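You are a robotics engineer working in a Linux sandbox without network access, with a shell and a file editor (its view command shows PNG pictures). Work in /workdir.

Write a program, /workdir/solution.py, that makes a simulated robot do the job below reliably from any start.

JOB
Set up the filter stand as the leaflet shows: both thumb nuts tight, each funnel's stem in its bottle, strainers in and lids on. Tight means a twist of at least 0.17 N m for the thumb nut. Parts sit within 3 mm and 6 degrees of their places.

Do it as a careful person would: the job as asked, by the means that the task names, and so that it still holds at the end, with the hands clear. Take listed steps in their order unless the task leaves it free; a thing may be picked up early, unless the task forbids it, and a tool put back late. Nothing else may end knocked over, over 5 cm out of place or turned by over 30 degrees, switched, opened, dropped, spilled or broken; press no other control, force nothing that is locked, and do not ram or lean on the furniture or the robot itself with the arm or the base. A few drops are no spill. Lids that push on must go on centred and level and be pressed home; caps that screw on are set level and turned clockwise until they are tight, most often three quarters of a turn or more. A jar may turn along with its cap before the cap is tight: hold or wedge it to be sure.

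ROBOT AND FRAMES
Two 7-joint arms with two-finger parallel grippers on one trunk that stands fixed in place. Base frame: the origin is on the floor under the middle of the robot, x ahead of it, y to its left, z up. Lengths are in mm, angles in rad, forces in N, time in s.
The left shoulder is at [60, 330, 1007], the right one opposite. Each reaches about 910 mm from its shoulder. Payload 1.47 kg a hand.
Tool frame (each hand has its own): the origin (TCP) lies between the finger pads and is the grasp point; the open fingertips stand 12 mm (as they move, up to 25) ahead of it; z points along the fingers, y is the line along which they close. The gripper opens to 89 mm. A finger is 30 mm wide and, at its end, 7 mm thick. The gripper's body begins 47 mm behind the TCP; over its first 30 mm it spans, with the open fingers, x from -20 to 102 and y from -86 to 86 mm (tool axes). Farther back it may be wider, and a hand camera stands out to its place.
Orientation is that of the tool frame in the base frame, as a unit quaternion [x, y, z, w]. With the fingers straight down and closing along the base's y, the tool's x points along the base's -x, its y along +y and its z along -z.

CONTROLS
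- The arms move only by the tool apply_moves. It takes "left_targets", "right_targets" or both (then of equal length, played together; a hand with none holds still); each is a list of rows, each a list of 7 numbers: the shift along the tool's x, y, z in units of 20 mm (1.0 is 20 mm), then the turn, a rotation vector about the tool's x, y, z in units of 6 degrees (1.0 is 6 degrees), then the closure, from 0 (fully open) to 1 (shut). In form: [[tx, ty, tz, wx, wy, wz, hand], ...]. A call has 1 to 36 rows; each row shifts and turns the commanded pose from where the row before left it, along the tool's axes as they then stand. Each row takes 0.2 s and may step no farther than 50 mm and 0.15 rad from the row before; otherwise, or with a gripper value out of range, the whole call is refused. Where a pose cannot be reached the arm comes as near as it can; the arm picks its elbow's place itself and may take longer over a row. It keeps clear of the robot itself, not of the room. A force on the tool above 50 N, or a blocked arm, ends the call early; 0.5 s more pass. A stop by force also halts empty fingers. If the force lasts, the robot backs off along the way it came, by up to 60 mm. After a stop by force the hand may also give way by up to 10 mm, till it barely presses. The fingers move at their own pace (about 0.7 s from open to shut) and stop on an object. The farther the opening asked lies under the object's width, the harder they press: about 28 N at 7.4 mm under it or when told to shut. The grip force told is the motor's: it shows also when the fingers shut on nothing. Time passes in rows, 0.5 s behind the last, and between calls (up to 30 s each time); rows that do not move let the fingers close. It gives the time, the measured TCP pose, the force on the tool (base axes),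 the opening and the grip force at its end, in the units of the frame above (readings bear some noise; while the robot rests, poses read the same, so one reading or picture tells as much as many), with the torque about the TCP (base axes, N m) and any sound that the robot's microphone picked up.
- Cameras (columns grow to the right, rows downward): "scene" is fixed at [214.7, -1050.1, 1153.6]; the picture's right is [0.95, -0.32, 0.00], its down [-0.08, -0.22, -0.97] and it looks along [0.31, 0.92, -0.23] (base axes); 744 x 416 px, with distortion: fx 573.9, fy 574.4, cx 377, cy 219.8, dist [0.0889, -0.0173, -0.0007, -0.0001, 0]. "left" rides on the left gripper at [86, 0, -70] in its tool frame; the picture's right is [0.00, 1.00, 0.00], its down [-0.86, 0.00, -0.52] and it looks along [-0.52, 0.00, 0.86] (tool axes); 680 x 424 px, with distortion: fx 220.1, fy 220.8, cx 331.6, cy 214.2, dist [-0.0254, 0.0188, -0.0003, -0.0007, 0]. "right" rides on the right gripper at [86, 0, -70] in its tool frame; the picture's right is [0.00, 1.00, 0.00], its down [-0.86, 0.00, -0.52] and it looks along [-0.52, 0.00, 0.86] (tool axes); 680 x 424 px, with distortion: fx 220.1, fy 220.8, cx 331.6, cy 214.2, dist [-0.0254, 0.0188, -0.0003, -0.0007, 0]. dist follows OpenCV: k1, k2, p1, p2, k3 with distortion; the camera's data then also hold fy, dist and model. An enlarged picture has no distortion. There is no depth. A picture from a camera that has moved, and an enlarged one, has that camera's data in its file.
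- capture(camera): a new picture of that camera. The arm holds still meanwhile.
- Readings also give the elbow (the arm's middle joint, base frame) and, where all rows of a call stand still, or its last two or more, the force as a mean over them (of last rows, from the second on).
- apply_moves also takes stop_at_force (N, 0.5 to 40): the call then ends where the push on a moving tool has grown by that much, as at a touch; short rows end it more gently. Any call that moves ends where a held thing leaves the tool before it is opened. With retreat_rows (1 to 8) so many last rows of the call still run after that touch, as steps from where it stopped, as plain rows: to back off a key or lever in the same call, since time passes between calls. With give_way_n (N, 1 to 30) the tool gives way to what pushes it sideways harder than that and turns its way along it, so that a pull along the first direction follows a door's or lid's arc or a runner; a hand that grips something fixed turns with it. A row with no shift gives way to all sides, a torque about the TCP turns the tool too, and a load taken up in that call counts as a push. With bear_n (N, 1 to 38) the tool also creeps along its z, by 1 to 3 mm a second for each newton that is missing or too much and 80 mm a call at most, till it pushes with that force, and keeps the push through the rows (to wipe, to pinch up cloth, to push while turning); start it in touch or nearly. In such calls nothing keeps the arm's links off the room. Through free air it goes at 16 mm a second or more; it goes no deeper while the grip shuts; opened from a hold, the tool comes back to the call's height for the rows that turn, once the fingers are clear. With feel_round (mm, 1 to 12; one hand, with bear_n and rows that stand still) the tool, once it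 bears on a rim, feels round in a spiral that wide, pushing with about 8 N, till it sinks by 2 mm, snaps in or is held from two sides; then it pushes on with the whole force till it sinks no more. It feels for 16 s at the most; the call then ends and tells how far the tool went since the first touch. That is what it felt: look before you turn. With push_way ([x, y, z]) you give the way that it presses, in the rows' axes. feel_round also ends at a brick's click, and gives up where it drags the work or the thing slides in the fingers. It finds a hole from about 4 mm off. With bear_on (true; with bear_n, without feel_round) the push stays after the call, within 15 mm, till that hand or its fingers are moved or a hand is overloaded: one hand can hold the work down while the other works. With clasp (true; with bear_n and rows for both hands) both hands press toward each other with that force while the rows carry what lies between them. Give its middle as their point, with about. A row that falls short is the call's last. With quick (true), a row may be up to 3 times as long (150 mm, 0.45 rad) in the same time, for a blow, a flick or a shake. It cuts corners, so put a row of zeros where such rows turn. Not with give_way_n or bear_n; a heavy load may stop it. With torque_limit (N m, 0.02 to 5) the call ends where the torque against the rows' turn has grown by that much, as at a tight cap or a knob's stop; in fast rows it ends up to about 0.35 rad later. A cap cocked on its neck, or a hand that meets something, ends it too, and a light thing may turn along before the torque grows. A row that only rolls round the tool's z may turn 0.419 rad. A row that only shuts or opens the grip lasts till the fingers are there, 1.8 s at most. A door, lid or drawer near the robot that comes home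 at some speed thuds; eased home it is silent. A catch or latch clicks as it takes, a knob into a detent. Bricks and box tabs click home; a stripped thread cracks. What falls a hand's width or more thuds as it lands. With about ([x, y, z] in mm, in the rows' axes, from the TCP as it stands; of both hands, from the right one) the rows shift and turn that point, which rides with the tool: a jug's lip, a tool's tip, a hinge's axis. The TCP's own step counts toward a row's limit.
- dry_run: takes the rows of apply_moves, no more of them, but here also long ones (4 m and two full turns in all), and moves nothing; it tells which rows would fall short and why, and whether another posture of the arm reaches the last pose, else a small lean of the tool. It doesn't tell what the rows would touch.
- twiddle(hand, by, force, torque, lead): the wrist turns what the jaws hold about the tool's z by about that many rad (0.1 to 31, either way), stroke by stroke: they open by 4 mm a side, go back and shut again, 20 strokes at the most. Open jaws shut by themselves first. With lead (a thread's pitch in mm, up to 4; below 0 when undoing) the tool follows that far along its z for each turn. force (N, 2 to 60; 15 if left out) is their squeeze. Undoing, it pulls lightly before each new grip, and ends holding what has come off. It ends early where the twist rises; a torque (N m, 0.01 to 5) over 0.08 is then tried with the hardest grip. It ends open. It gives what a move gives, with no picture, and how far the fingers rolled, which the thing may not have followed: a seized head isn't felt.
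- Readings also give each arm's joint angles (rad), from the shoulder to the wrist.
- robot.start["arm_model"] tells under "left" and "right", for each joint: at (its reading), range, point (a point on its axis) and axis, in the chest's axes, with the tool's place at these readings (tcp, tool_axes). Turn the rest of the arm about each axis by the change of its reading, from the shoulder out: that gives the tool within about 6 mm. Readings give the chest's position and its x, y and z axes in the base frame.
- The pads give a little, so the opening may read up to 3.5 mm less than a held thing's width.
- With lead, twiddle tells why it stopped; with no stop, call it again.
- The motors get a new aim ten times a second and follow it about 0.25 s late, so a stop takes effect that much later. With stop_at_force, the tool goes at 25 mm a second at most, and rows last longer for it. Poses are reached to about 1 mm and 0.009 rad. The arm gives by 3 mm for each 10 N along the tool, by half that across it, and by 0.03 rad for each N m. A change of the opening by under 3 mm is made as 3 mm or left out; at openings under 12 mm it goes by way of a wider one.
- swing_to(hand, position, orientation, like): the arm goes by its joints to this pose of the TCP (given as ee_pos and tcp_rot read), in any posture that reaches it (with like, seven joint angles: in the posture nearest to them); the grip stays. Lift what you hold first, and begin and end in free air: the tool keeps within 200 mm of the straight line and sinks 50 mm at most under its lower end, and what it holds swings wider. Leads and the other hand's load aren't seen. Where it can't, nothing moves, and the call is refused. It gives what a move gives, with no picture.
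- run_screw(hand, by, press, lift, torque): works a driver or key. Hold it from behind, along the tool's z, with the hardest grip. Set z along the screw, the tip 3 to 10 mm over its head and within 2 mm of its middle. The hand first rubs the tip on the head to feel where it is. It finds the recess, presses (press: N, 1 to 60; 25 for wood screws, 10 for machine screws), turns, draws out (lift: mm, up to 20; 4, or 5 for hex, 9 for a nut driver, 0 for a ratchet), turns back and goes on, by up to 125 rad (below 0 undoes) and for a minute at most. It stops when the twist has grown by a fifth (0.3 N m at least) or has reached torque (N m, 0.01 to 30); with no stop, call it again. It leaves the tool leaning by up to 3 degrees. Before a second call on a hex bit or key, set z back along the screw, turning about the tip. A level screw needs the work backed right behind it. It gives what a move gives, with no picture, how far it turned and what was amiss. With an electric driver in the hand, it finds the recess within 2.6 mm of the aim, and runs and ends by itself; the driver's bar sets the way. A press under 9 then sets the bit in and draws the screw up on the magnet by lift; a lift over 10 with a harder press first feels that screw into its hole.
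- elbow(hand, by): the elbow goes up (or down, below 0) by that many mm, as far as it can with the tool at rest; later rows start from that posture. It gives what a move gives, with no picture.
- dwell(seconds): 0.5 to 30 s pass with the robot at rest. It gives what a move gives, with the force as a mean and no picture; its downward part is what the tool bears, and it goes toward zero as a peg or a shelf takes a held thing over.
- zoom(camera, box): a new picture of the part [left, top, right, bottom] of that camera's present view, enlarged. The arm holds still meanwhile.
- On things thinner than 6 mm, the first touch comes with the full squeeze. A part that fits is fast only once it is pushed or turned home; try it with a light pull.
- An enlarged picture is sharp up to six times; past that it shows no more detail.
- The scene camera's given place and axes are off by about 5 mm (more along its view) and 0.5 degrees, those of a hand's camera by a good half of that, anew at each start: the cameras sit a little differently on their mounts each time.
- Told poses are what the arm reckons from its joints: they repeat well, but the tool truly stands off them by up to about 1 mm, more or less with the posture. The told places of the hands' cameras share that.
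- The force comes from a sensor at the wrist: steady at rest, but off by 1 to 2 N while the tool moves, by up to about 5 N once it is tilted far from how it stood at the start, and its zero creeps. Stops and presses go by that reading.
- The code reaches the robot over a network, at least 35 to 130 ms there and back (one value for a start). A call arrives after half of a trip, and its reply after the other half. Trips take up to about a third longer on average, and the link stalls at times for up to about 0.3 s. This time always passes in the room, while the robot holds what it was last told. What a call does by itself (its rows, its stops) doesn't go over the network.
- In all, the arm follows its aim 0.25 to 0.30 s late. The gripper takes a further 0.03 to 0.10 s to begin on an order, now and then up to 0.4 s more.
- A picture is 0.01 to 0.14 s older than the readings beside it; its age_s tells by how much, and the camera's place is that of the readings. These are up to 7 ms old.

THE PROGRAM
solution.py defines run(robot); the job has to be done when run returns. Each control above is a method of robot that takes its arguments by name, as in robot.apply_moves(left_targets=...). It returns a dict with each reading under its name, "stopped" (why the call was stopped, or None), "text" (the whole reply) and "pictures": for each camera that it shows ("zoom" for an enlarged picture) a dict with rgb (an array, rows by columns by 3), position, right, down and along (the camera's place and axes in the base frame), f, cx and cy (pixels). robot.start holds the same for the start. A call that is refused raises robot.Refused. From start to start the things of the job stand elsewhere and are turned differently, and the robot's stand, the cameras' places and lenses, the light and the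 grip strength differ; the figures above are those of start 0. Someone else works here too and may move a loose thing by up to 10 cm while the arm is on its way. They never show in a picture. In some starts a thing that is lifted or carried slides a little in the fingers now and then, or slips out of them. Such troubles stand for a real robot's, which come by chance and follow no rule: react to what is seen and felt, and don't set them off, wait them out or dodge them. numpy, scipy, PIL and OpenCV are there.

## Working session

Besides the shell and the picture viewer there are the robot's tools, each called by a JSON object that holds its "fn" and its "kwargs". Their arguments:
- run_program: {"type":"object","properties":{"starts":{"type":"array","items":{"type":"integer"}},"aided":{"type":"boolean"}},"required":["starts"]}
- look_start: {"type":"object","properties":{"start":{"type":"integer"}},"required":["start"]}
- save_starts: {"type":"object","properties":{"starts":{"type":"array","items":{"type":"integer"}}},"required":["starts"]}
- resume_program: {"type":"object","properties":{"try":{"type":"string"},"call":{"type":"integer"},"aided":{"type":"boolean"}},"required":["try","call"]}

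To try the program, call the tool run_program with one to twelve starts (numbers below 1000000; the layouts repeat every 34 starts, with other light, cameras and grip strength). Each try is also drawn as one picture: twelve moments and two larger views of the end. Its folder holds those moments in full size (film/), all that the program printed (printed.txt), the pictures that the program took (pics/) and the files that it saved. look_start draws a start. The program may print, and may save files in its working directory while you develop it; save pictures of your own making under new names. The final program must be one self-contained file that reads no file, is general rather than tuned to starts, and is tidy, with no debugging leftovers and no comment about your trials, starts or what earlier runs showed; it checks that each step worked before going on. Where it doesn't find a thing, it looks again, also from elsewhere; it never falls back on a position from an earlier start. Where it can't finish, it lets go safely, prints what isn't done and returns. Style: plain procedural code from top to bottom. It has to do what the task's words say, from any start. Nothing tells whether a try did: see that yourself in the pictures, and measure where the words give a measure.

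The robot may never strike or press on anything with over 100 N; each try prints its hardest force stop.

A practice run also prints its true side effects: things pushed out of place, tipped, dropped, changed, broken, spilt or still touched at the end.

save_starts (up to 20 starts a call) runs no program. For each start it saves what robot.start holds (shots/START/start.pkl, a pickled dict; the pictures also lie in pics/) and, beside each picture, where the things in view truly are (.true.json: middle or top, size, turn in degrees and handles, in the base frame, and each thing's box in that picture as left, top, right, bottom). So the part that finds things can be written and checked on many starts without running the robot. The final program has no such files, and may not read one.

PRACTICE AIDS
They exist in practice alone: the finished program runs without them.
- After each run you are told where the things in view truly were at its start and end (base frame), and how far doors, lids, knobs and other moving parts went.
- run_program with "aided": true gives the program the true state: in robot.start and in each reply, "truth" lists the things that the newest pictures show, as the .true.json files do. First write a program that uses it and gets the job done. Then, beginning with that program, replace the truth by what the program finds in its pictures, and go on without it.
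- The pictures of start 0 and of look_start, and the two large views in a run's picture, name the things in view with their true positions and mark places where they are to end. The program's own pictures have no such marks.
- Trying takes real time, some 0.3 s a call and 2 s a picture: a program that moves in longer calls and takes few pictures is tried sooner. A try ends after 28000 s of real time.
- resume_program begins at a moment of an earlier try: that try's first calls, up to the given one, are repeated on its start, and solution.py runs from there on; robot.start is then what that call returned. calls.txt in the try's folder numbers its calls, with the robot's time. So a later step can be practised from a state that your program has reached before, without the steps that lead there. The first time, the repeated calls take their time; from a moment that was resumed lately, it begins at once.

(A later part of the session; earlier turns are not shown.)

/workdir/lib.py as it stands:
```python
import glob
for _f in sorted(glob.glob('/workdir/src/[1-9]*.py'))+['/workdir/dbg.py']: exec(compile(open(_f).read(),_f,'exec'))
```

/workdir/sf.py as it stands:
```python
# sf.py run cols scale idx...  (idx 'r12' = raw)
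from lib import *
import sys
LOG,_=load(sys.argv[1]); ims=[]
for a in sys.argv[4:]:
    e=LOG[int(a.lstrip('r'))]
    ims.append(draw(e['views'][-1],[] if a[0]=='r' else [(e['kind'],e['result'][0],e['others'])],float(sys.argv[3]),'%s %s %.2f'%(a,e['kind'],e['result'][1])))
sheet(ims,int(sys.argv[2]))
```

```bash
cd /workdir && grep -nE "^   #(8[6-9]|9[0-9]|10[0-2]) |^!!" runs/041_start160/trace.txt | cut -c1-260 | head -24; grep -nE "grip|^!!" runs/041_start160/trace.txt | cut -c1-150 | sed -n 1,24p
```

```text
95:!! With a bottle: the bottle is out of the fingers.
104:!! found bottle [ 533. -200.  764.] lean 90
109:   #86 120s take r 2 [540.0, -213.0, 820.8] F [-0.5, -0.1, 0.4] T [-0.02, -0.05, -0.04] w 63.9 0.0 Ey -326 J [ 0.   0.5 -0.1  1.8  0.7  1.3  0.7] 
110:   #87 123s take r 12 [540.7, -213.0, 769.2] F [0.2, -0.1, 0.2] T [0.0, 0.04, 0.01] w 63.9 0.1 Ey -324 J [ 0.   0.6 -0.1  1.8  0.7  1.2  0.6] 
113:   #89 125s settle r 4 [541.5, -212.9, 772.5] F [-3.9, 0.5, 8.9] T [-0.87, -0.3, -0.34] w 63.9 0.0 Ey -340 J [-0.   0.8 -0.   1.6  0.7  1.4  0.6] 
114:   #90 126s settle r 2 [540.8, -212.8, 772.1] F [-4.1, -0.5, 9.4] T [-0.94, -0.34, -0.42] w 63.9 0.1 Ey -340 J [-0.   0.8 -0.   1.6  0.7  1.4  0.6] 
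115:   #91 127s settle r 2 [540.7, -212.8, 772.0] F [-5.6, -0.3, 12.3] T [-1.23, -0.44, -0.57] w 63.9 0.0 Ey -340 J [-0.   0.8 -0.   1.6  0.7  1.4  0.6] 
116:   #92 129s set_opening r 4 [541.3, -213.1, 772.6] F [-4.7, -0.8, 14.2] T [-1.06, -0.39, -0.52] w 48.0 23.9 Ey -342 J [-0.   0.8 -0.   1.6  0.7  1.4  0.6] 
117:   #93 130s move_on r 3 [539.1, -212.9, 784.0] F [-0.4, -0.2, -1.3] T [0.04, 0.0, -0.04] w 48.0 22.4 Ey -345 J [-0.1  0.8 -0.   1.6  0.7  1.5  0.6] 
118:   #94 136s travel r 24 [621.5, 42.4, 855.1] F [0.0, -0.4, -0.1] T [0.04, 0.1, 0.05] w 47.7 23.4 Ey -171 J [ 1.   0.6 -0.5  1.8 -1.3  0.1  1.9] 
124:   #97 137s settle r 2 [618.6, 41.9, 847.0] F [-3.8, -2.4, 16.4] T [0.12, -0.12, 0.11] w 47.1 22.5 Ey -151 J [ 1.1  0.7 -0.6  1.8 -1.7  0.1  2.3] 
125:!! With a bottle: the right hand met something.
126:   #98 143s travel r 25 [537.3, -215.2, 793.1] F [-0.5, -0.1, -0.7] T [-0.02, -0.04, -0.05] w 46.5 20.2 Ey -335 J [-0.   0.7 -0.1  1.7  0.7  1.5  0.6] 
127:   #99 145s set_down r 11 [540.3, -214.5, 774.2] F [0.1, -0.4, 0.3] T [0.02, 0.05, 0.01] w 46.5 20.2 Ey -337 J [-0.   0.8 -0.1  1.6  0.7  1.4  0.6] ["stopped in row 9 (right hand): the force on the tool changed by as much as was asked; the commanded pose n
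128:   #100 146s settle r 2 [540.2, -214.4, 774.2] F [-0.2, -0.1, -0.2] T [0.04, 0.02, -0.01] w 46.5 19.7 Ey -337 J [-0.   0.8 -0.1  1.6  0.7  1.4  0.6] 
129:   #101 148s set_opening r 3 [540.2, -214.4, 774.2] F [-0.3, -0.2, -0.1] T [0.04, 0.0, -0.03] w 57.3 0.0 Ey -337 J [-0.   0.8 -0.1  1.6  0.7  1.4  0.6] 
130:   #102 150s let_go r 7 [540.7, -213.6, 833.6] F [0.0, -0.1, 0.1] T [0.0, 0.02, 0.0] w 57.3 0.0 Ey -338 J [-0.   0.7 -0.1  1.6  0.7  1.5  0.6] 
155:!! With a bottle: the right hand met something.
186:!! With a bottle: the right hand met something.
212:!! With a bottle: the right hand met something.
239:!! With a bottle: the right hand met something.
241:!! Putting the bottle back: the right hand did not get there.
251:!! found bottle [ 529. -180.  764.] lean 90
375:!! With a bridge: the bridge is out of the fingers.
43: grip left w 48 tilt 8 along 0 head -45 -24 from [ 523.22 -103.88  740.  ] r[0. 0. 0.] rest None 2.1s
80: grip right w 48 tilt 8 along 0 head 20 6 from [ 553.27 -236.1   740.  ] r[0. 0. 0.] rest None 1.6s
95:!! With a bottle: the bottle is out of the fingers.
104:!! found bottle [ 533. -200.  764.] lean 90
105: grip right w 48 tilt 48 along 0 head -63 6 from [ 511.83 -158.65  764.  ] r[ 49.06  79.97 -49.06] rest None 1.9s
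125:!! With a bottle: the right hand met something.
133: grip right w 48 tilt -48 along 0 head 125 157 from [ 503.86 -158.88  777.73] r[ 48.12  92.9  -39.89] rest None 1.2s
137: grip right w 48 tilt 56 along 0 head -59 -8 from [ 506.73 -161.89  766.02] r[ 46.47  83.99 -45.67] rest None 1.3s
155:!! With a bottle: the right hand met something.
165: grip right w 48 tilt -40 along 0 head 113 171 from [ 513.96 -151.22  766.82] r[ 51.86  81.21 -52.5 ] rest None 1.0s
169: grip right w 48 tilt -40 along 0 head 112 171 from [ 525.85 -148.74  766.89] r[ 54.11  82.06 -53.35] rest None 1.1s
186:!! With a bottle: the right hand met something.
194: grip right w 48 tilt -48 along 0 head 114 156 from [ 525.59 -150.17  765.69] r[ 50.35  82.8  -52.89] rest None 1.1s
212:!! With a bottle: the right hand met something.
222: grip right w 48 tilt -32 along 0 head 115 172 from [ 522.4  -157.56  764.22] r[ 48.16  82.38 -53.45] rest None 1.0s
239:!! With a bottle: the right hand met something.
241:!! Putting the bottle back: the right hand did not get there.
251:!! found bottle [ 529. -180.  764.] lean 90
252: grip left w 48 tilt -56 along 0 head -65 -144 from [ 547.82 -221.28  764.  ] r[-87.12  55.71  87.12] rest None 1.1s
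287: grip right w 14 tilt 40 along 0 head -10 7 from [ 774.56 -137.36  746.  ] r[ -0.    -0.   -99.63] rest None 0.1s
333: grip right w 14 tilt 16 along 0 head -10 6 from [ 764.53 -196.33  746.  ] r[ -0.    -0.   -99.63] rest None 0.2s
362: grip left w 58 tilt 8 along 0 head -72 6 from [473.96 123.9  749.03] r[  5.07  -7.56 -72.34] rest None 1.0s
375:!! With a bridge: the bridge is out of the fingers.
538:!! found bridge [464. 122. 754.] lean 7
```

```bash
cd /workdir && sed -n '106,124p' runs/041_start160/trace.txt | cut -c1-200 | grep -v "^   #"; sed -n '137,155p;175,186p;202,212p;230,241p' runs/041_start160/trace.txt | cut -c1-190 | grep -vE "seen_loose|take|set_opening|move_on"; python3 sf.py 041_start160 4 0.45 42 44 45 46 47 48 56 57
```

```text
  fit41 @85 seen_loose bottle [ 511.1  -157.12  764.  ] r[ 49.02  79.98 -49.02] d [-0.7  1.5  0. ] s 0.33 w 0.25
  fit42 @85 seen_loose bottle [ 510.68 -156.58  762.77] r[ 48.66  79.56 -49.11] d [-1.1  2.1 -1.2] s 0.47 w 0.40
  fit43 @88 seen_loose bottle [ 521.51 -151.36  762.77] r[ 57.71  75.34 -58.24] d [10.8  5.2  0. ] s 0.31 w 0.26
  fit44 @88 seen_loose bottle [ 504.3  -158.89  774.45] r[ 49.55  90.6  -41.01] d [-6.4 -2.3 11.7] s 0.38 w 0.35
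  fit45 @95 look_in_hand bottle [630.01  44.8  789.17] r[0.56 0.76 6.4 ] d [ 0.7  0.4 -0.8] s 0.40 w 0.38
  fit46 @95 look_in_hand bottle [627.95  43.69 788.84] r[-1.34  2.74  6.71] d [-1.3 -0.7 -1.1] s 0.54 w 0.45
 inhand [-0.92 -1.42  0.75] [-1.29 -1.33 -1.52]
  fit47 @96 look_at_seat base [663.4   46.88 740.  ] r[0.   0.   6.51] d [-0.4 -0.9  0. ] s 0.63 w 0.23
  fit48 @96 look_at_seat base [663.39  46.88 740.  ] r[0.   0.   6.52] d [-0.4 -0.9  0. ] s 0.63 w 0.23
 grip right w 48 tilt 56 along 0 head -59 -8 from [ 506.73 -161.89  766.02] r[ 46.47  83.99 -45.67] rest None 1.3s
   #107 169s travel r 31 [540.2, -215.4, 843.1] F [0.2, -0.3, 0.2] T [0.02, 0.04, 0.01] w 63.3 0.1 Ey -320 J [ 0.1  0.5 -0.1  1.8  0.6  1.3  0.7] 
   #112 175s settle r 3 [538.8, -211.2, 769.2] F [-0.1, 0.2, 0.4] T [-0.06, 0.0, 0.01] w 63.3 0.1 Ey -313 J [ 0.1  0.6 -0.1  1.9  0.7  1.   0.7] 
   #115 183s travel r 23 [621.3, 44.6, 852.6] F [-0.6, -0.5, -0.3] T [0.06, 0.03, 0.07] w 46.5 18.9 Ey -161 J [ 1.   0.6 -0.3  1.8 -1.4  0.6  2.1] 
  fit55 @116 look_in_hand bottle [623.94  45.71 788.25] r[ 0.    2.85 -8.17] d [-3.8  2.3 -0.5] s 0.36 w 0.33
  fit56 @116 look_in_hand bottle [623.97  46.18 787.82] r[ 0.63  3.   -8.39] d [-3.8  2.8 -1. ] s 0.37 w 0.34
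 inhand [-1.36 -1.68 -0.66] [ 0.13 -2.81 -0.  ]
  fit57 @117 look_at_seat base [663.59  47.35 740.  ] r[0.  0.  6.4] d [0.2 0.5 0. ] s 0.63 w 0.27
  fit58 @117 look_at_seat base [663.59  47.35 740.  ] r[0.   0.   6.39] d [0.2 0.5 0. ] s 0.63 w 0.27
   #118 185s settle r 2 [624.9, 44.2, 844.9] F [-1.7, -1.2, 14.4] T [-0.09, -0.05, 0.07] w 46.5 19.1 Ey -149 J [ 1.   0.7 -0.4  1.8 -1.5  0.6  2.3] 
!! With a bottle: the right hand met something.
   #137 224s travel r 23 [623.0, 44.2, 856.5] F [-0.3, -0.1, -0.6] T [0.02, 0.0, 0.02] w 46.5 20.0 Ey -188 J [ 0.8  0.6 -0.1  1.7 -0.9  0.5 -1.5] 
  fit65 @138 look_in_hand bottle [627.77  42.5  791.18] r[-0.99  0.15 -9.38] d [-1.1 -0.8  0.2] s 0.46 w 0.38
  fit66 @138 look_in_hand bottle [627.8   42.4  791.21] r[-1.37  0.05 -8.62] d [-1.1 -0.9  0.3] s 0.48 w 0.39
 inhand [ 0.85 -0.05 -1.03] [ 1.18 -0.36  0.  ]
  fit67 @139 look_at_seat base [663.56  45.7  740.  ] r[0.   0.   6.39] d [-0.  -1.6  0. ] s 0.55 w 0.41
  fit68 @139 look_at_seat base [663.56  45.7  740.  ] r[0.   0.   6.39] d [-0.  -1.6  0. ] s 0.55 w 0.41
   #140 226s settle r 2 [626.0, 44.2, 849.4] F [-0.4, -1.2, 17.9] T [-0.22, 0.07, 0.0] w 46.5 19.8 Ey -185 J [ 0.8  0.6 -0.2  1.7 -1.   0.5 -1.5] 
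!! With a bottle: the right hand met something.
   #155 256s travel r 22 [622.2, 43.9, 854.0] F [-0.1, -0.1, -0.3] T [0.06, 0.07, 0.02] w 46.8 20.1 Ey -161 J [ 0.9  0.7 -0.1  1.6 -1.   0.8 -1.2] 
  fit73 @156 look_in_hand bottle [626.78  43.99 787.46] r[  0.04   2.44 -23.7 ] d [-1.   2.9 -2.1] s 0.23 w 0.19
  fit74 @156 look_in_hand bottle [643.59  32.74 793.97] r[ -1.62  -0.37 -23.54] d [15.8 -8.4  4.4] s 0.44 w 0.36
 inhand [-14.94  -0.17   9.96] [ 0.75 -0.46 -0.87]
  fit75 @157 look_at_seat base [663.75  46.04 740.  ] r[0.   0.   6.53] d [0.2 0.3 0. ] s 0.55 w 0.43
  fit76 @157 look_at_seat base [663.75  46.04 740.  ] r[0.   0.   6.54] d [0.2 0.3 0. ] s 0.55 w 0.43
   #158 257s insert r 2 [606.7, 52.1, 846.0] F [0.5, -0.2, 2.2] T [0.06, -0.02, 0.04] w 46.8 19.6 Ey -160 J [ 0.9  0.7 -0.1  1.6 -1.   0.8 -1.2] 
   #159 258s settle r 2 [609.3, 53.4, 843.0] F [-0.3, -1.4, 20.3] T [-0.26, -0.23, 0.05] w 46.8 20.7 Ey -155 J [ 0.9  0.7 -0.1  1.6 -1.1  0.8 -1.1] 
!! With a bottle: the right hand met something.
   #176 289s travel r 23 [624.3, 42.2, 855.2] F [0.1, -0.3, -0.5] T [0.05, 0.05, 0.03] w 47.1 20.9 Ey -197 J [ 0.7  0.6 -0.1  1.7 -0.7  0.6 -1.8] 
  fit81 @177 look_in_hand bottle [629.03  40.84 790.39] r[-0.78  0.22 -8.77] d [ 0.1 -0.5  0.2] s 0.45 w 0.38
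  fit82 @177 look_in_hand bottle [629.4   40.91 789.4 ] r[ 0.2   1.69 -8.39] d [ 0.5 -0.4 -0.8] s 0.42 w 0.36
 inhand [-0.6   0.08  0.21] [0.66 0.49 0.  ]
  fit83 @178 look_at_seat base [663.98  45.79 740.  ] r[0.   0.   6.47] d [ 0.2 -0.2  0. ] s 0.65 w 0.50
  fit84 @178 look_at_seat base [663.99  45.79 740.  ] r[0.   0.   6.46] d [ 0.2 -0.3  0. ] s 0.65 w 0.50
   #179 291s settle r 2 [627.3, 44.7, 849.5] F [0.1, -1.7, 17.6] T [-0.23, 0.05, 0.06] w 47.1 21.1 Ey -194 J [ 0.7  0.6 -0.1  1.7 -0.7  0.5 -1.7] 
!! With a bottle: the right hand met something.
   #180 296s travel r 23 [544.8, -221.5, 780.5] F [0.3, 0.0, -0.4] T [-0.07, 0.02, 0.03] w 46.8 20.3 Ey -379 J [-0.2  0.8  0.1  1.6  0.7  1.5 -2.4] 
!! Putting the bottle back: the right hand did not get there.
```

View /workdir/v/a.png

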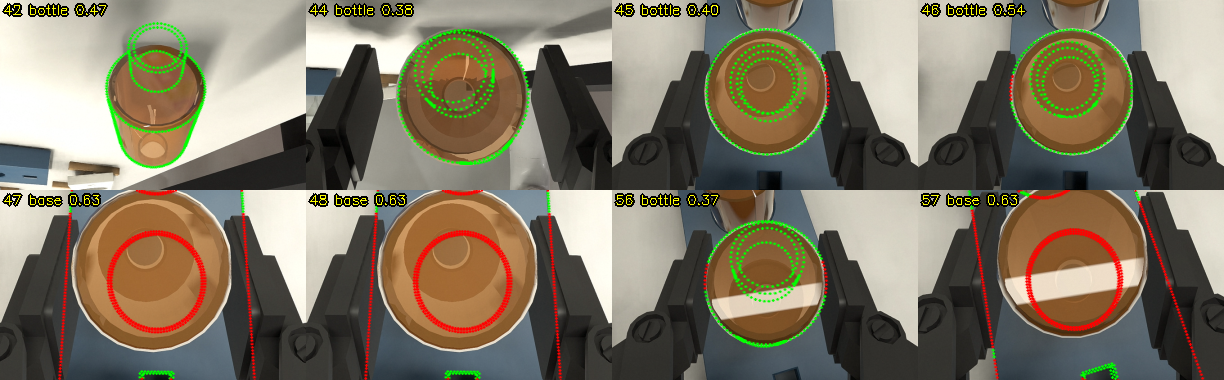

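```bash
cd /workdir && cat sf.py dbg.py | head -60; grep -E "match" runs/041_start160/trace.txt | cut -c1-120 | head -40; cat src/30_fit.py | sed -n 60,153p
```

```text
# sf.py run cols scale idx...  (idx 'r12' = raw)
from lib import *
import sys
LOG,_=load(sys.argv[1]); ims=[]
for a in sys.argv[4:]:
    e=LOG[int(a.lstrip('r'))]
    ims.append(draw(e['views'][-1],[] if a[0]=='r' else [(e['kind'],e['result'][0],e['others'])],float(sys.argv[3]),'%s %s %.2f'%(a,e['kind'],e['result'][1])))
sheet(ims,int(sys.argv[2]))
import pickle,glob,time
def draw(view,items,sc=1.0,txt=''):
    im=cv2.resize(view.rgb[...,::-1].copy(),None,fx=sc,fy=sc,interpolation=cv2.INTER_AREA if sc<1 else cv2.INTER_CUBIC)
    for kind,pose,*o in items:
        P,_=outline(kind,carry(inverse(pose),view.pose[:3,3]),1.5); P=carry(pose,P)
        s=in_sight(view,P,o[0] if o else ()); uv,_=project(view,P)
        for (u,v),k in zip((uv+0.5)*sc-0.5,s):
            if abs(u)<5000 and abs(v)<5000: cv2.circle(im,(int(round(u*8)),int(round(v*8))),6,(0,255,0) if k else (0,0,255),-1,cv2.LINE_AA,3)
    cv2.putText(im,txt,(3,14),0,0.45,(0,0,0),3);cv2.putText(im,txt,(3,14),0,0.45,(0,255,255),1)
    return im
def sheet(ims,cols,name='v/a.png'):
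    h=max(i.shape[0] for i in ims); w=max(i.shape[1] for i in ims)
    M=np.zeros(((len(ims)+cols-1)//cols*h,cols*w,3),np.uint8)
    for k,i in enumerate(ims): M[k//cols*h:k//cols*h+i.shape[0],k%cols*w:k%cols*w+i.shape[1]]=i
    cv2.imwrite(name,M)
def pstr(p): return '%s r%s'%(p[:3,3].round(2),(turn_of(p)/DEG).round(2))
def oldview(p,corr=None):
    h=p['hand']; t=frame(p['read'][h+'_ee_pos']); t[:3,:3]=Rotation.from_quat(p['read'][h+'_tcp_rot']).as_matrix()
    return make_view(p,np.eye(4) if corr is None else corr,t,p['read'][h+'_gripper_width'])
np.set_printoptions(suppress=True,linewidth=200)
def load(run):
    LOG,EXTRA=pickle.load(open((glob.glob('/workdir/runs/%s/log.pkl'%run)+glob.glob('/workdir/runs/%s*/log.pkl'%run))[0],'rb'))
    vs=[v for e in LOG for v in e['views']]+[v for l in EXTRA.values() if isinstance(l,list) for v in l if hasattr(v,'rgb')]
    for v in vs:
        if v.rgb.ndim==1: v.rgb=cv2.imdecode(v.rgb,1)
    return LOG,EXTRA
  match40 @83 bottle [ 553. -233.] s 0.29 (array([ 533., -200.,  764.]), 90) 2s
  match85 @189 bottle [ 537. -204.] s 0.49 (array([ 529., -180.,  764.]), 90) 2s
  match120 @291 bridge [475. 125.] s 0.13 (array([470., 123., 755.]), 13) 1s
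  match122 @305 bridge [495.  71.] s 0.00 False 0s
  match123 @312 bridge [ 558. -236.] s 0.00 False 0s
  match124 @316 bridge [ 522. -103.] s 0.00 False 0s
  match126 @354 bridge [442. 178.] s 0.00 False 0s
  match127 @361 bridge [ 405. -142.] s 0.00 False 0s
  match128 @365 bridge [ 564. -355.] s 0.00 False 0s
  match129 @369 bridge [ 524. -520.] s 0.00 False 0s
  match130 @373 bridge [ 496. -350.] s 0.00 False 0s
  match131 @380 bridge [567. 304.] s 0.00 False 0s
  match132 @386 bridge [418. 634.] s 0.00 False 0s
  match134 @440 bridge [846.  12.] s 0.00 False 0s
  match135 @446 bridge [850. 212.] s 0.00 False 0s
  match136 @456 bridge [848. -36.] s 0.00 False 0s
  match137 @460 bridge [ 596. -520.] s 0.00 False 0s
  match138 @467 bridge [428. 156.] s 0.00 False 0s
  match139 @471 bridge [414. 214.] s 0.00 False 0s
  match140 @478 bridge [ 339. -520.] s 0.00 False 0s
  match141 @485 bridge [456. 227.] s 0.00 False 0s
  match142 @493 bridge [441.  95.] s 0.54 (array([464., 122., 754.]), 7) 2s
    """
    points, ways = outline(kind, carry(inverse(pose), view.pose[:3, 3]), spacing)
    points, ways = carry(pose, points), ways @ pose[:3, :3].T
    across = np.cross(ways, points - view.pose[:3, 3])
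    seen = in_sight(view, points, others) & (norm(across) > 0.15 * norm(points - view.pose[:3, 3]))
    if seen.sum() < 8:
        return None
    points, ways, across = points[seen], ways[seen], across[seen] / norm(across[seen])[:, None]
    pixels, _ = project(view, points)
    along = project(view, points + 0.1 * ways)[0] - pixels
    along /= norm(along)[:, None]
    normal = along[:, ::-1] * (1, -1)
    scale = ((project(view, points + 0.1 * across)[0] - pixels) * normal).sum(axis=1) * 10
    normal, scale = normal * np.sign(scale)[:, None], abs(scale)
    count = int(min(120, reach * np.median(scale))) + 4
    steps = np.arange(-count, count + 1)
    du, dv, grain = slopes
    line = pixels[:, None] + steps[:, None] * normal[:, None]
    gu, gv = [sum(sample(d, line + t * along[:, None]) for t in (-1.5, 0, 1.5)) / 3 for d in (du, dv)]
    strength = norm(gu * normal[:, None, :1] + gv * normal[:, None, 1:])
    askew = norm(gu * along[:, None, :1] + gv * along[:, None, 1:])
    before, here, after = strength[:, :-2], strength[:, 1:-1], strength[:, 2:]
    weight = here ** 2 / (here ** 2 + grain ** 2 + 6 * askew[:, 1:-1] ** 2) * (0.6 + 0.4 * here / (here + 6 * grain))
    weight *= (here > before) & (here >= after)
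    offset = steps[1:-1] + 0.5 * (before - after) / np.minimum(before - 2 * here + after, -1e-9)
    best = np.argsort(-weight, axis=1)[:, :int(5 + reach)]
    weight, offset = np.take_along_axis(weight, best, 1), np.take_along_axis(offset, best, 1)
    crowd = np.exp(-0.5 * (distance.cdist(pixels, pixels) / (2.5 * scale)) ** 2).sum(axis=0)
    return points, across, np.where(weight > 0, offset, 0) / scale[:, None], weight, 1 / scale, crowd


def agreement(moves, offset, weight, width):
    """How well each outline point, moved across by so much, lies on an edge of the picture."""
    return weight * np.exp(-0.5 * ((offset - moves[..., None]) / width[:, None]) ** 2)


def fit(kind, pose, views, freedom, others=(), pivot=None, spacing=2.0):
    """The pose near the given one at which a part's outline lies best on the pictures' edges.

    freedom has a row (shift, turn) for each way in which the part may be off, as long as it may be off.
    Gives the pose, the share of the visible outline that lies on edges, and a warier share,
    in which lines that crowd count once and a short outline counts for little.
    """
    freedom = np.array(freedom, float)
    pivot = carry(pose, (0, 0, height_of(kind))) if pivot is None else pivot
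    random, pictures = np.random.default_rng(0), [(view, slopes_of(view)) for view in views]
    start, total, score, wary = pose, np.zeros(len(freedom)), 0.0, 0.0
    size = np.mean(norm(carry(pose, outline(kind, np.array([90.0, 0, 400]), 6)[0]) - pivot))
    reach = (norm(freedom[:, :3]) + 1.3 * size * norm(freedom[:, 3:])).max() * 1.3
    for stage, widths in enumerate(((1.0, 0.7), (0.6, 0.4), (0.3, 0.25, 0.2))):
        found = [find_edges(*picture, kind, pose, (reach, 3.0, 1.5)[stage], others, spacing * (1.5, 1, 1)[stage])
                 for picture in pictures]
        found = [edges for edges in found if edges is not None]
        if not found:
            return start, 0.0, 0.0
        columns = min(edges[2].shape[1] for edges in found)
        points, across, pixel, crowd = (np.concatenate([edges[i] for edges in found]) for i in (0, 1, 4, 5))
        offset, weight = (np.vstack([edges[i][:, :columns] for edges in found]) for i in (2, 3))
        centre = pivot + total @ freedom[:, :3]
        effect = np.c_[across, np.cross(points - centre, across)] @ freedom.T
        trials = np.zeros((1, len(freedom)))
        if stage == 0:
            trials = np.vstack([trials, random.uniform(-1, 1, (400 * len(freedom), len(freedom)))])
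            trials[1::2] *= 0.5
            blur = np.hypot(max(0.8, reach / 10), 0.6 * pixel)
            grid = np.linspace(-reach * 1.5, reach * 1.5, 121)
            table = agreement(np.tile(grid[:, None], (1, len(points))), offset, weight, blur).max(axis=2)
            index = np.clip(np.rint((trials @ effect.T - grid[0]) / (grid[1] - grid[0])), 0, 120).astype(int)
            trials = trials[np.argsort(-table[index, np.arange(len(points))].sum(axis=1))[:10]]
        elif stage == 1:
            nudge = 1.0 / np.maximum(abs(effect).mean(axis=0) * 1.5, 1.0)
            trials = np.vstack([trials, np.diag(nudge), -np.diag(nudge)])
        for width in np.repeat(widths, 3):
            blur = np.hypot(width, 0.5 * pixel)
            match = agreement(trials @ effect.T, offset, weight, blur)
            pull = match / (match.sum(axis=2, keepdims=True) + 0.1) * weight / blur[:, None] ** 2
            stiffness = np.einsum("ni,tn,nj->tij", effect, pull.sum(axis=2), effect, optimize=True)
            force = (pull * offset).sum(axis=2) @ effect - 4 * total
            trials = np.linalg.solve(stiffness + 4 * np.eye(len(freedom)), force[..., None])[..., 0]
        matches = agreement(trials @ effect.T, offset, weight, blur).max(axis=2)
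        scores = matches.mean(axis=1)
        step = trials[scores.argmax()] @ freedom
        total = total + trials[scores.argmax()]
        pose = shifted(turned(pose, step[3:], centre), step[:3])
        score, wary = scores.max(), (matches[scores.argmax()] / crowd).sum() / ((1 / crowd).sum() + 12)
    return pose, score, wary


def free(x=0.0, y=0.0, z=0.0, roll=0.0, pitch=0.0, yaw=0.0, axes=np.eye(4)):
    """Rows of freedom for fit: shifts (mm) along and turns (degrees) about the axes of a pose."""
    rows = np.diag([x, y, z, roll * DEG, pitch * DEG, yaw * DEG])
    rows = rows[rows.any(axis=1)]
    return np.c_[rows[:, :3] @ axes[:3, :3].T, rows[:, 3:] @ axes[:3, :3].T]
```

```bash
cd /workdir && python3 sf.py 041_start160 2 0.8 40
```

```text
(no output)
```

View /workdir/v/a.png

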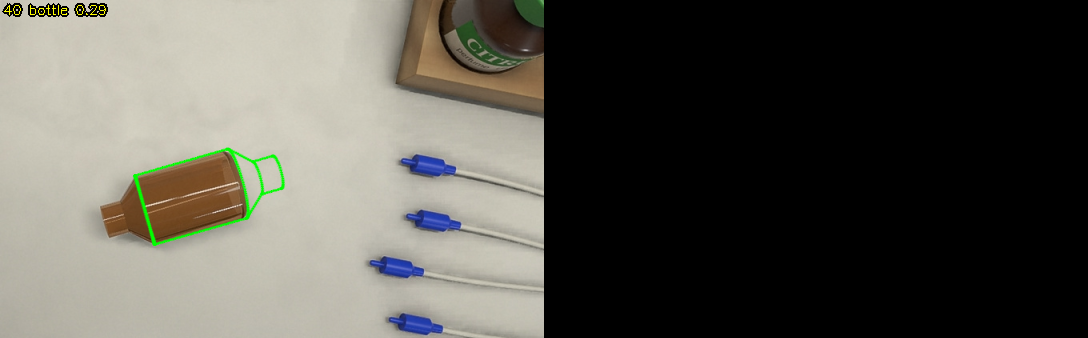

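```bash
cd /workdir && cat src/65_find.py; cat src/60_look.py | sed -n 25,60p; grep -E "fit(11[5-9]|12[0-9]|13[0-9]|14[0-3]) " runs/041_start160/trace.txt | cut -c1-170;  python3 sf.py 041_start160 3 0.6 120 121 125 133 142
```

```text
# ---------------------------------------------------------------- finding the parts

# The plan of the table: the x and y of its corner, its cells' size, and its columns (along x) and rows.
CORNER, CELL, CELLS = np.array([270.0, -520.0]), 1.5, (420, 770)

# Colours as (green / the table's green, red / green, blue / green).
COLOURS = {"base": (0.5, 0.8, 1.22), "rack": (0.8, 1.2, 0.76), "bridge": (1.15, 1.0, 0.98), "lid": (0.32, 2.8, 0.98),
           "bottle": (0.44, 1.42, 0.66), "funnel": (0.62, 0.95, 1.0), "strainer": (0.32, 0.96, 1.02),
           "nut": (0.38, 1.0, 1.0)}

# The heights above the table at which a part may stand, the height and radii of its ring, and where its colour is.
RINGS = {"lid": ((0,), 9.5, (27,), 18), "bottle": ((0,), 92, (10.5,), 15), "funnel": ((0, 10), 82, (27, 24.6), 9),
         "strainer": ((0, 38), 51, (27, 23.3), 9), "nut": ((26, 0), 13, (12.2,), 8),
         "bridge": ((0, 5, 10), 12, (24,), 27)}


def tint_of(view):
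    """The picture's log colours against the table's, and a fourth channel that is 0 where the gripper is."""
    if view.tint is None:
        pixels = view.rgb[::6, ::6].reshape(-1, 3).astype(np.float32) + 3
        light = pixels.mean(axis=1)
        table = (np.ptp(pixels, axis=1) < 0.22 * light) & (light > np.percentile(light, 35))
        tint = np.log((view.rgb.astype(np.float32) + 3) / np.median(pixels[table] if table.any() else pixels, axis=0))
        rows, columns = np.mgrid[4:tint.shape[0]:8, 4:tint.shape[1]:8]
        rays = np.stack([(columns - view.cx) / view.fx, (rows - view.cy) / view.fy, np.ones(rows.shape)], axis=-1)
        clear = in_sight(view, carry(view.pose, 400 * rays.reshape(-1, 3))) | (rows.ravel() < 8)
        clear = cv2.resize(clear.reshape(rows.shape).astype(np.float32), tint.shape[1::-1]) > 0.99
        view.tint = np.dstack([tint, clear]).astype(np.float32)
    return view.tint


def from_above(views, z):
    """The level at height z as the pictures show it: its mean colour, and the edges on which they agree."""
    colour, edges = np.zeros((*CELLS[::-1], 3), np.float32), np.zeros(CELLS[::-1], np.complex64)
    count = np.zeros(CELLS[::-1], np.float32)
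    level = np.array([[CELL, 0, CORNER[0]], [0, CELL, CORNER[1]], [0, 0, z], [0, 0, 1]])
    for view in views:
        lens = np.array([[view.fx, 0, view.cx], [0, view.fy, view.cy], [0, 0, 1]])
        plan = cv2.warpPerspective(tint_of(view), lens @ inverse(view.pose)[:3] @ level, CELLS,
                                   flags=cv2.INTER_LINEAR | cv2.WARP_INVERSE_MAP)
        seen = cv2.erode((plan[..., 3] > 0.99).astype(np.uint8), np.ones((3, 3)))
        left, top, width, height = cv2.boundingRect(seen)
        if width and height:
            part = np.s_[top:top + height, left:left + width]
            plan, seen = plan[part][..., :3], seen[part]
            slope = cv2.Scharr(plan, cv2.CV_32F, 1, 0) + 1j * cv2.Scharr(plan, cv2.CV_32F, 0, 1)
            doubled = (slope ** 2).sum(axis=2)
            edges[part] += seen * doubled / (abs(doubled) + 2.0)
            colour[part] += seen[..., None] * plan
            count[part] += seen
    return colour / np.maximum(count, 1)[..., None], edges / (count + 0.3)


def likeness(kind, colour):
    """From 0 to 1, how near log colours are to a part's own."""
    red, green, blue = np.moveaxis(colour, -1, 0)
    off = (np.stack([green, red - green, blue - green], axis=-1) - np.log(COLOURS[kind]).astype(np.float32))
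    return np.exp(-0.5 * norm(off / np.float32((0.3, 0.3 if kind == "lid" else 0.11, 0.15))) ** 2)


def along_ring(image, radius, edges=False):
    """For each cell, the mean of a plan along a ring round it, or how well its edges follow that ring."""
    steps = np.arange(-int(radius / CELL) - 3, int(radius / CELL) + 4) * CELL
    spot = steps[None] + 1j * steps[:, None]
    ring = np.exp(-0.5 * (abs(spot) - radius) ** 2)
    ring /= ring.sum()
    if not edges:
        return cv2.filter2D(image, -1, ring)
    ring = ring * np.exp(2j * np.angle(spot))
    return cv2.filter2D(image.real.copy(), -1, ring.real) + cv2.filter2D(image.imag.copy(), -1, ring.imag)


def ring_spots(kind, views):
    """Poses at which the pictures show a part's ring in its colour, the clearest first."""
    feet, height, radii, tinted = RINGS[kind]
    spots = []
    for foot in feet:
        colour, edges = from_above(views, TABLE + foot + height)
        score = (np.mean([along_ring(edges, radius, edges=True) for radius in radii], axis=0)
                 * np.sqrt(np.maximum(along_ring(likeness(kind, colour), tinted), 0)))
        if kind in ("funnel", "strainer"):
            score *= 1 - along_ring(likeness("rack", colour), 25.5)
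        for row, column in zip(*np.nonzero((score == ndimage.maximum_filter(score, 15)) & (score > 0.08))):
            spots.append((score[row, column], upright(*(CORNER + CELL * np.array([column, row])), TABLE + foot)))
    return sorted(spots, key=lambda spot: -spot[0])


def patch_spots(kind, views):
    """Poses that the large patches of a part's colour give, the largest first."""
    colour, _ = from_above(views, TABLE + height_of(kind))
    mask = cv2.morphologyEx((likeness(kind, colour) > 0.35).astype(np.uint8), cv2.MORPH_OPEN, np.ones((5, 5)))
    full = 4 * SHAPES[kind][0].a[0] * SHAPES[kind][0].b[0] / CELL ** 2
    spots = []
    for contour in cv2.findContours(mask, cv2.RETR_EXTERNAL, cv2.CHAIN_APPROX_SIMPLE)[0]:
        middle, (length, width), angle = cv2.minAreaRect(contour)
        if length * width > 0.45 * full:
            yaw = (angle + 90 * (length < width)) * DEG
            spots.append((min(length * width / full, 1), upright(*(CORNER + CELL * np.array(middle)), TABLE, yaw)))
    return sorted(spots, key=lambda spot: -spot[0])


def bridge_spots(views):
    """Poses that pairs of rings give which lie as far apart as the bridge's holes."""
    spots = []
    for (one, a), (other, b) in itertools.combinations(ring_spots("bridge", views)[:30], 2):
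        x, y, z = (a - b)[:3, 3]
        if abs(np.hypot(x, y) - 2 * BOTTLE_X) < 5 and abs(z) < 6:
            spots.append((np.sqrt(one * other), upright(*(a + b)[:3, 3] / 2, np.arctan2(y, x))))
    return sorted(spots, key=lambda spot: -spot[0])


def best_views(kind, pose, views, count=3):
    """The pictures that show a part at this pose most nearly whole and from above."""
    points = carry(pose, part_points(kind))
    ranks = [in_sight(view, points).mean() - norm((view.pose - pose)[:2, 3]) / 2000 for view in views]
    return [views[i] for i in np.argsort(ranks)[::-1][:count] if ranks[i] > 0.4]


def find(kind, views, count, known):
    """Up to so many parts of a kind that the pictures show apart from the known things, the surest first."""
    if kind in ("base", "rack"):
        spots, freedom = patch_spots(kind, views), free(25, 25, yaw=6)
    elif kind == "bridge":
        spots, freedom = bridge_spots(views), None
    else:
        spots, freedom = ring_spots(kind, views), free(3, 3)
    solid = [item for item in known if item.kind not in ("rack", "block")]
    for rack in (item for item in known if item.kind == "rack" and kind in ("funnel", "strainer")):
        spots = [(clearness, pose) for clearness, pose in spots
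                 if (gap_to(rack, pose[None, :3, 3] * (1, 1, 0) + (TABLE + 40) * UP) < 0) == (pose[2, 3] > TABLE)]
    found, tried = [], []
    for clearness, pose in spots:
        top = carry(pose, [(0, 0, height_of(kind))])
        taken = any(gap_to(item, top * (1, 1, 0) + item.pose[2, 3] * UP + 0.9 * height_of(item.kind) * UP) < 5
                    for item in solid)
        again = any(norm((pose - other)[:3, 3]) < 8 for other in tried)
        if taken or again or len(tried) >= count + 4 or (found and clearness < 0.3 * spots[0][0]):
            continue
        tried.append(pose)
        ways = free(4, 4, 6, 18, 5, 3, pose) if freedom is None else freedom
        pose, score, _ = fit(kind, pose, best_views(kind, pose, views), ways, solid, spacing=3.0)
        if score > SURE[kind]:
            found.append((score * np.sqrt(clearness), thing(kind, pose)))
    parts = []
    for _, part in sorted(found, key=lambda pair: -pair[0]):
        if all(norm((part.pose - other.pose)[:2, 3]) > 22 for other in parts):
            parts.append(part)
    return parts[:count]


def find_posts(nuts, views):
    """The block and its posts, which stand in a row beside the two nuts."""
    x, y, _ = (nuts[0].pose - nuts[-1].pose)[:3, 3] if nuts else (0, 0, 0)
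    options = []
    for yaw in np.arctan2(y, x) + np.array([0, np.pi]) if abs(np.hypot(x, y) - 60) < 5 else ():
        block = upright(*(nuts[0].pose + nuts[1].pose)[:2, 3] / 2, TABLE, yaw) @ frame((0, 25, 0))
        for nut in nuts:
            nut.pose = upright(*nut.pose[:3, 3], yaw)
        poses = [block @ frame((side * 30, 22, 6)) for side in (-1, 1)]
        fits = [fit("post", pose, best_views("post", pose, views), free(2, 2), spacing=3.0) for pose in poses]
        posts = [thing("post", pose) for pose, score, _ in fits if score > SURE["post"]]
        options.append((sum(score for _, score, _ in fits), [thing("block", block)] + posts))
    return max(options, key=lambda option: option[0])[1] if options else []


# The share of its outline that has to lie on edges for a part to count as seen.
SURE = {"base": 0.25, "rack": 0.2, "bridge": 0.22, "lid": 0.25, "bottle": 0.22, "funnel": 0.15, "strainer": 0.15,
        "nut": 0.28, "post": 0.2}
    border = margin * lens.fx / max(depth.min(), 80)
    half = size * np.clip(((np.ptp(pixels, axis=0) / 2 + border) / size).max(), 1 / 11, 0.5)
    middle = np.clip((pixels.min(axis=0) + pixels.max(axis=0)) / 2, half, size - half)
    return zoom(hand, (*(middle - half), *(middle + half)))


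def look_at(hand, kind, pose, margin=8.0):
    return close_up(hand, carry(pose, part_points(kind)), margin)


def calibrate(hand):
    """Finds how the hand's camera truly sits from its view of the open fingers; tells whether they showed well."""
    state.correction[hand] = np.eye(4)
    edges = FINGER_EDGES.reshape(-1, 3)
    views = [close_up(hand, carry(tool_of(hand), edges * (1, side, 1)), 6) for side in (-1, 1)]
    tool, camera = views[0].tool, views[0].told
    for view in views:
        view.tool = None
    seen, score, _ = fit("fingers", tool, views, free(4, 4, 9, 0, 0.5, 0.5, camera), pivot=carry(tool, (0, 0, 10)),
                         spacing=0.7)
    state.correction[hand] = inverse(camera) @ tool @ inverse(seen) @ camera
    return score > 0.6


def refit(item, view, freedoms, pivot=None):
    """Brings a thing's pose up to date, with more freedom where that fits clearly better; tells whether it shows."""
    others = [other for other in state.things if other is not item and not other.lost]
    needed, best = SEEN, None
    for freedom in freedoms:
        pose, score, wary = fit(item.kind, item.pose, [view], freedom, others, pivot,
                                spacing=1.0 if item.kind in ("nut", "post") else 2.0)
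        best = pose if score > needed and (item.placed or wary > SEEN / 2) else best
        needed = max(1.15 * score, SEEN + 0.08)
    if best is not None:
        move_to(item, best)
    return best is not None
  fit115 @262 look_at_seat base [664.22  46.5  740.  ] r[0.   0.   6.38] d [ 0.5 -0.6  0. ] s 0.79 w 0.63
  fit116 @262 look_at_seat base [664.22  46.5  740.  ] r[0.   0.   6.38] d [ 0.5 -0.6  0. ] s 0.79 w 0.64
  fit117 @271 look_back post [576.47  36.81 746.  ] r[  0.     0.   -83.81] d [-0.3  0.1  0. ] s 0.58 w 0.35
  fit118 @277 seen_loose bridge [476.03 124.63 749.57] r[  5.13  -7.47 -72.29] d [2.1 0.7 0.5] s 0.53 w 0.54
  fit119 @280 seen_loose bridge [475.93 124.54 749.77] r[  5.23  -7.35 -72.34] d [-0.1 -0.1  0.2] s 0.52 w 0.53
  fit121 @296 find bridge [463.83 121.16 747.55] r[ -0.07  -2.3  -81.86] d [ 0.3 -0.1  0.1] s 0.41 w 0.44
  fit125 @296 find bridge [463.84 121.16 747.56] r[ -0.04  -2.33 -81.86] d [-0.4 -0.8  0.1] s 0.41 w 0.44
  fit133 @397 find bridge [464.91 121.62 749.26] r[  6.37  -8.75 -81.65] d [ 0.7 -0.4  1.8] s 0.44 w 0.46
  fit143 @501 seen_loose bridge [465.58 119.16 747.78] r[  6.54  -8.56 -81.69] d [ 0.9 -2.7 -0.4] s 0.54 w 0.56
```

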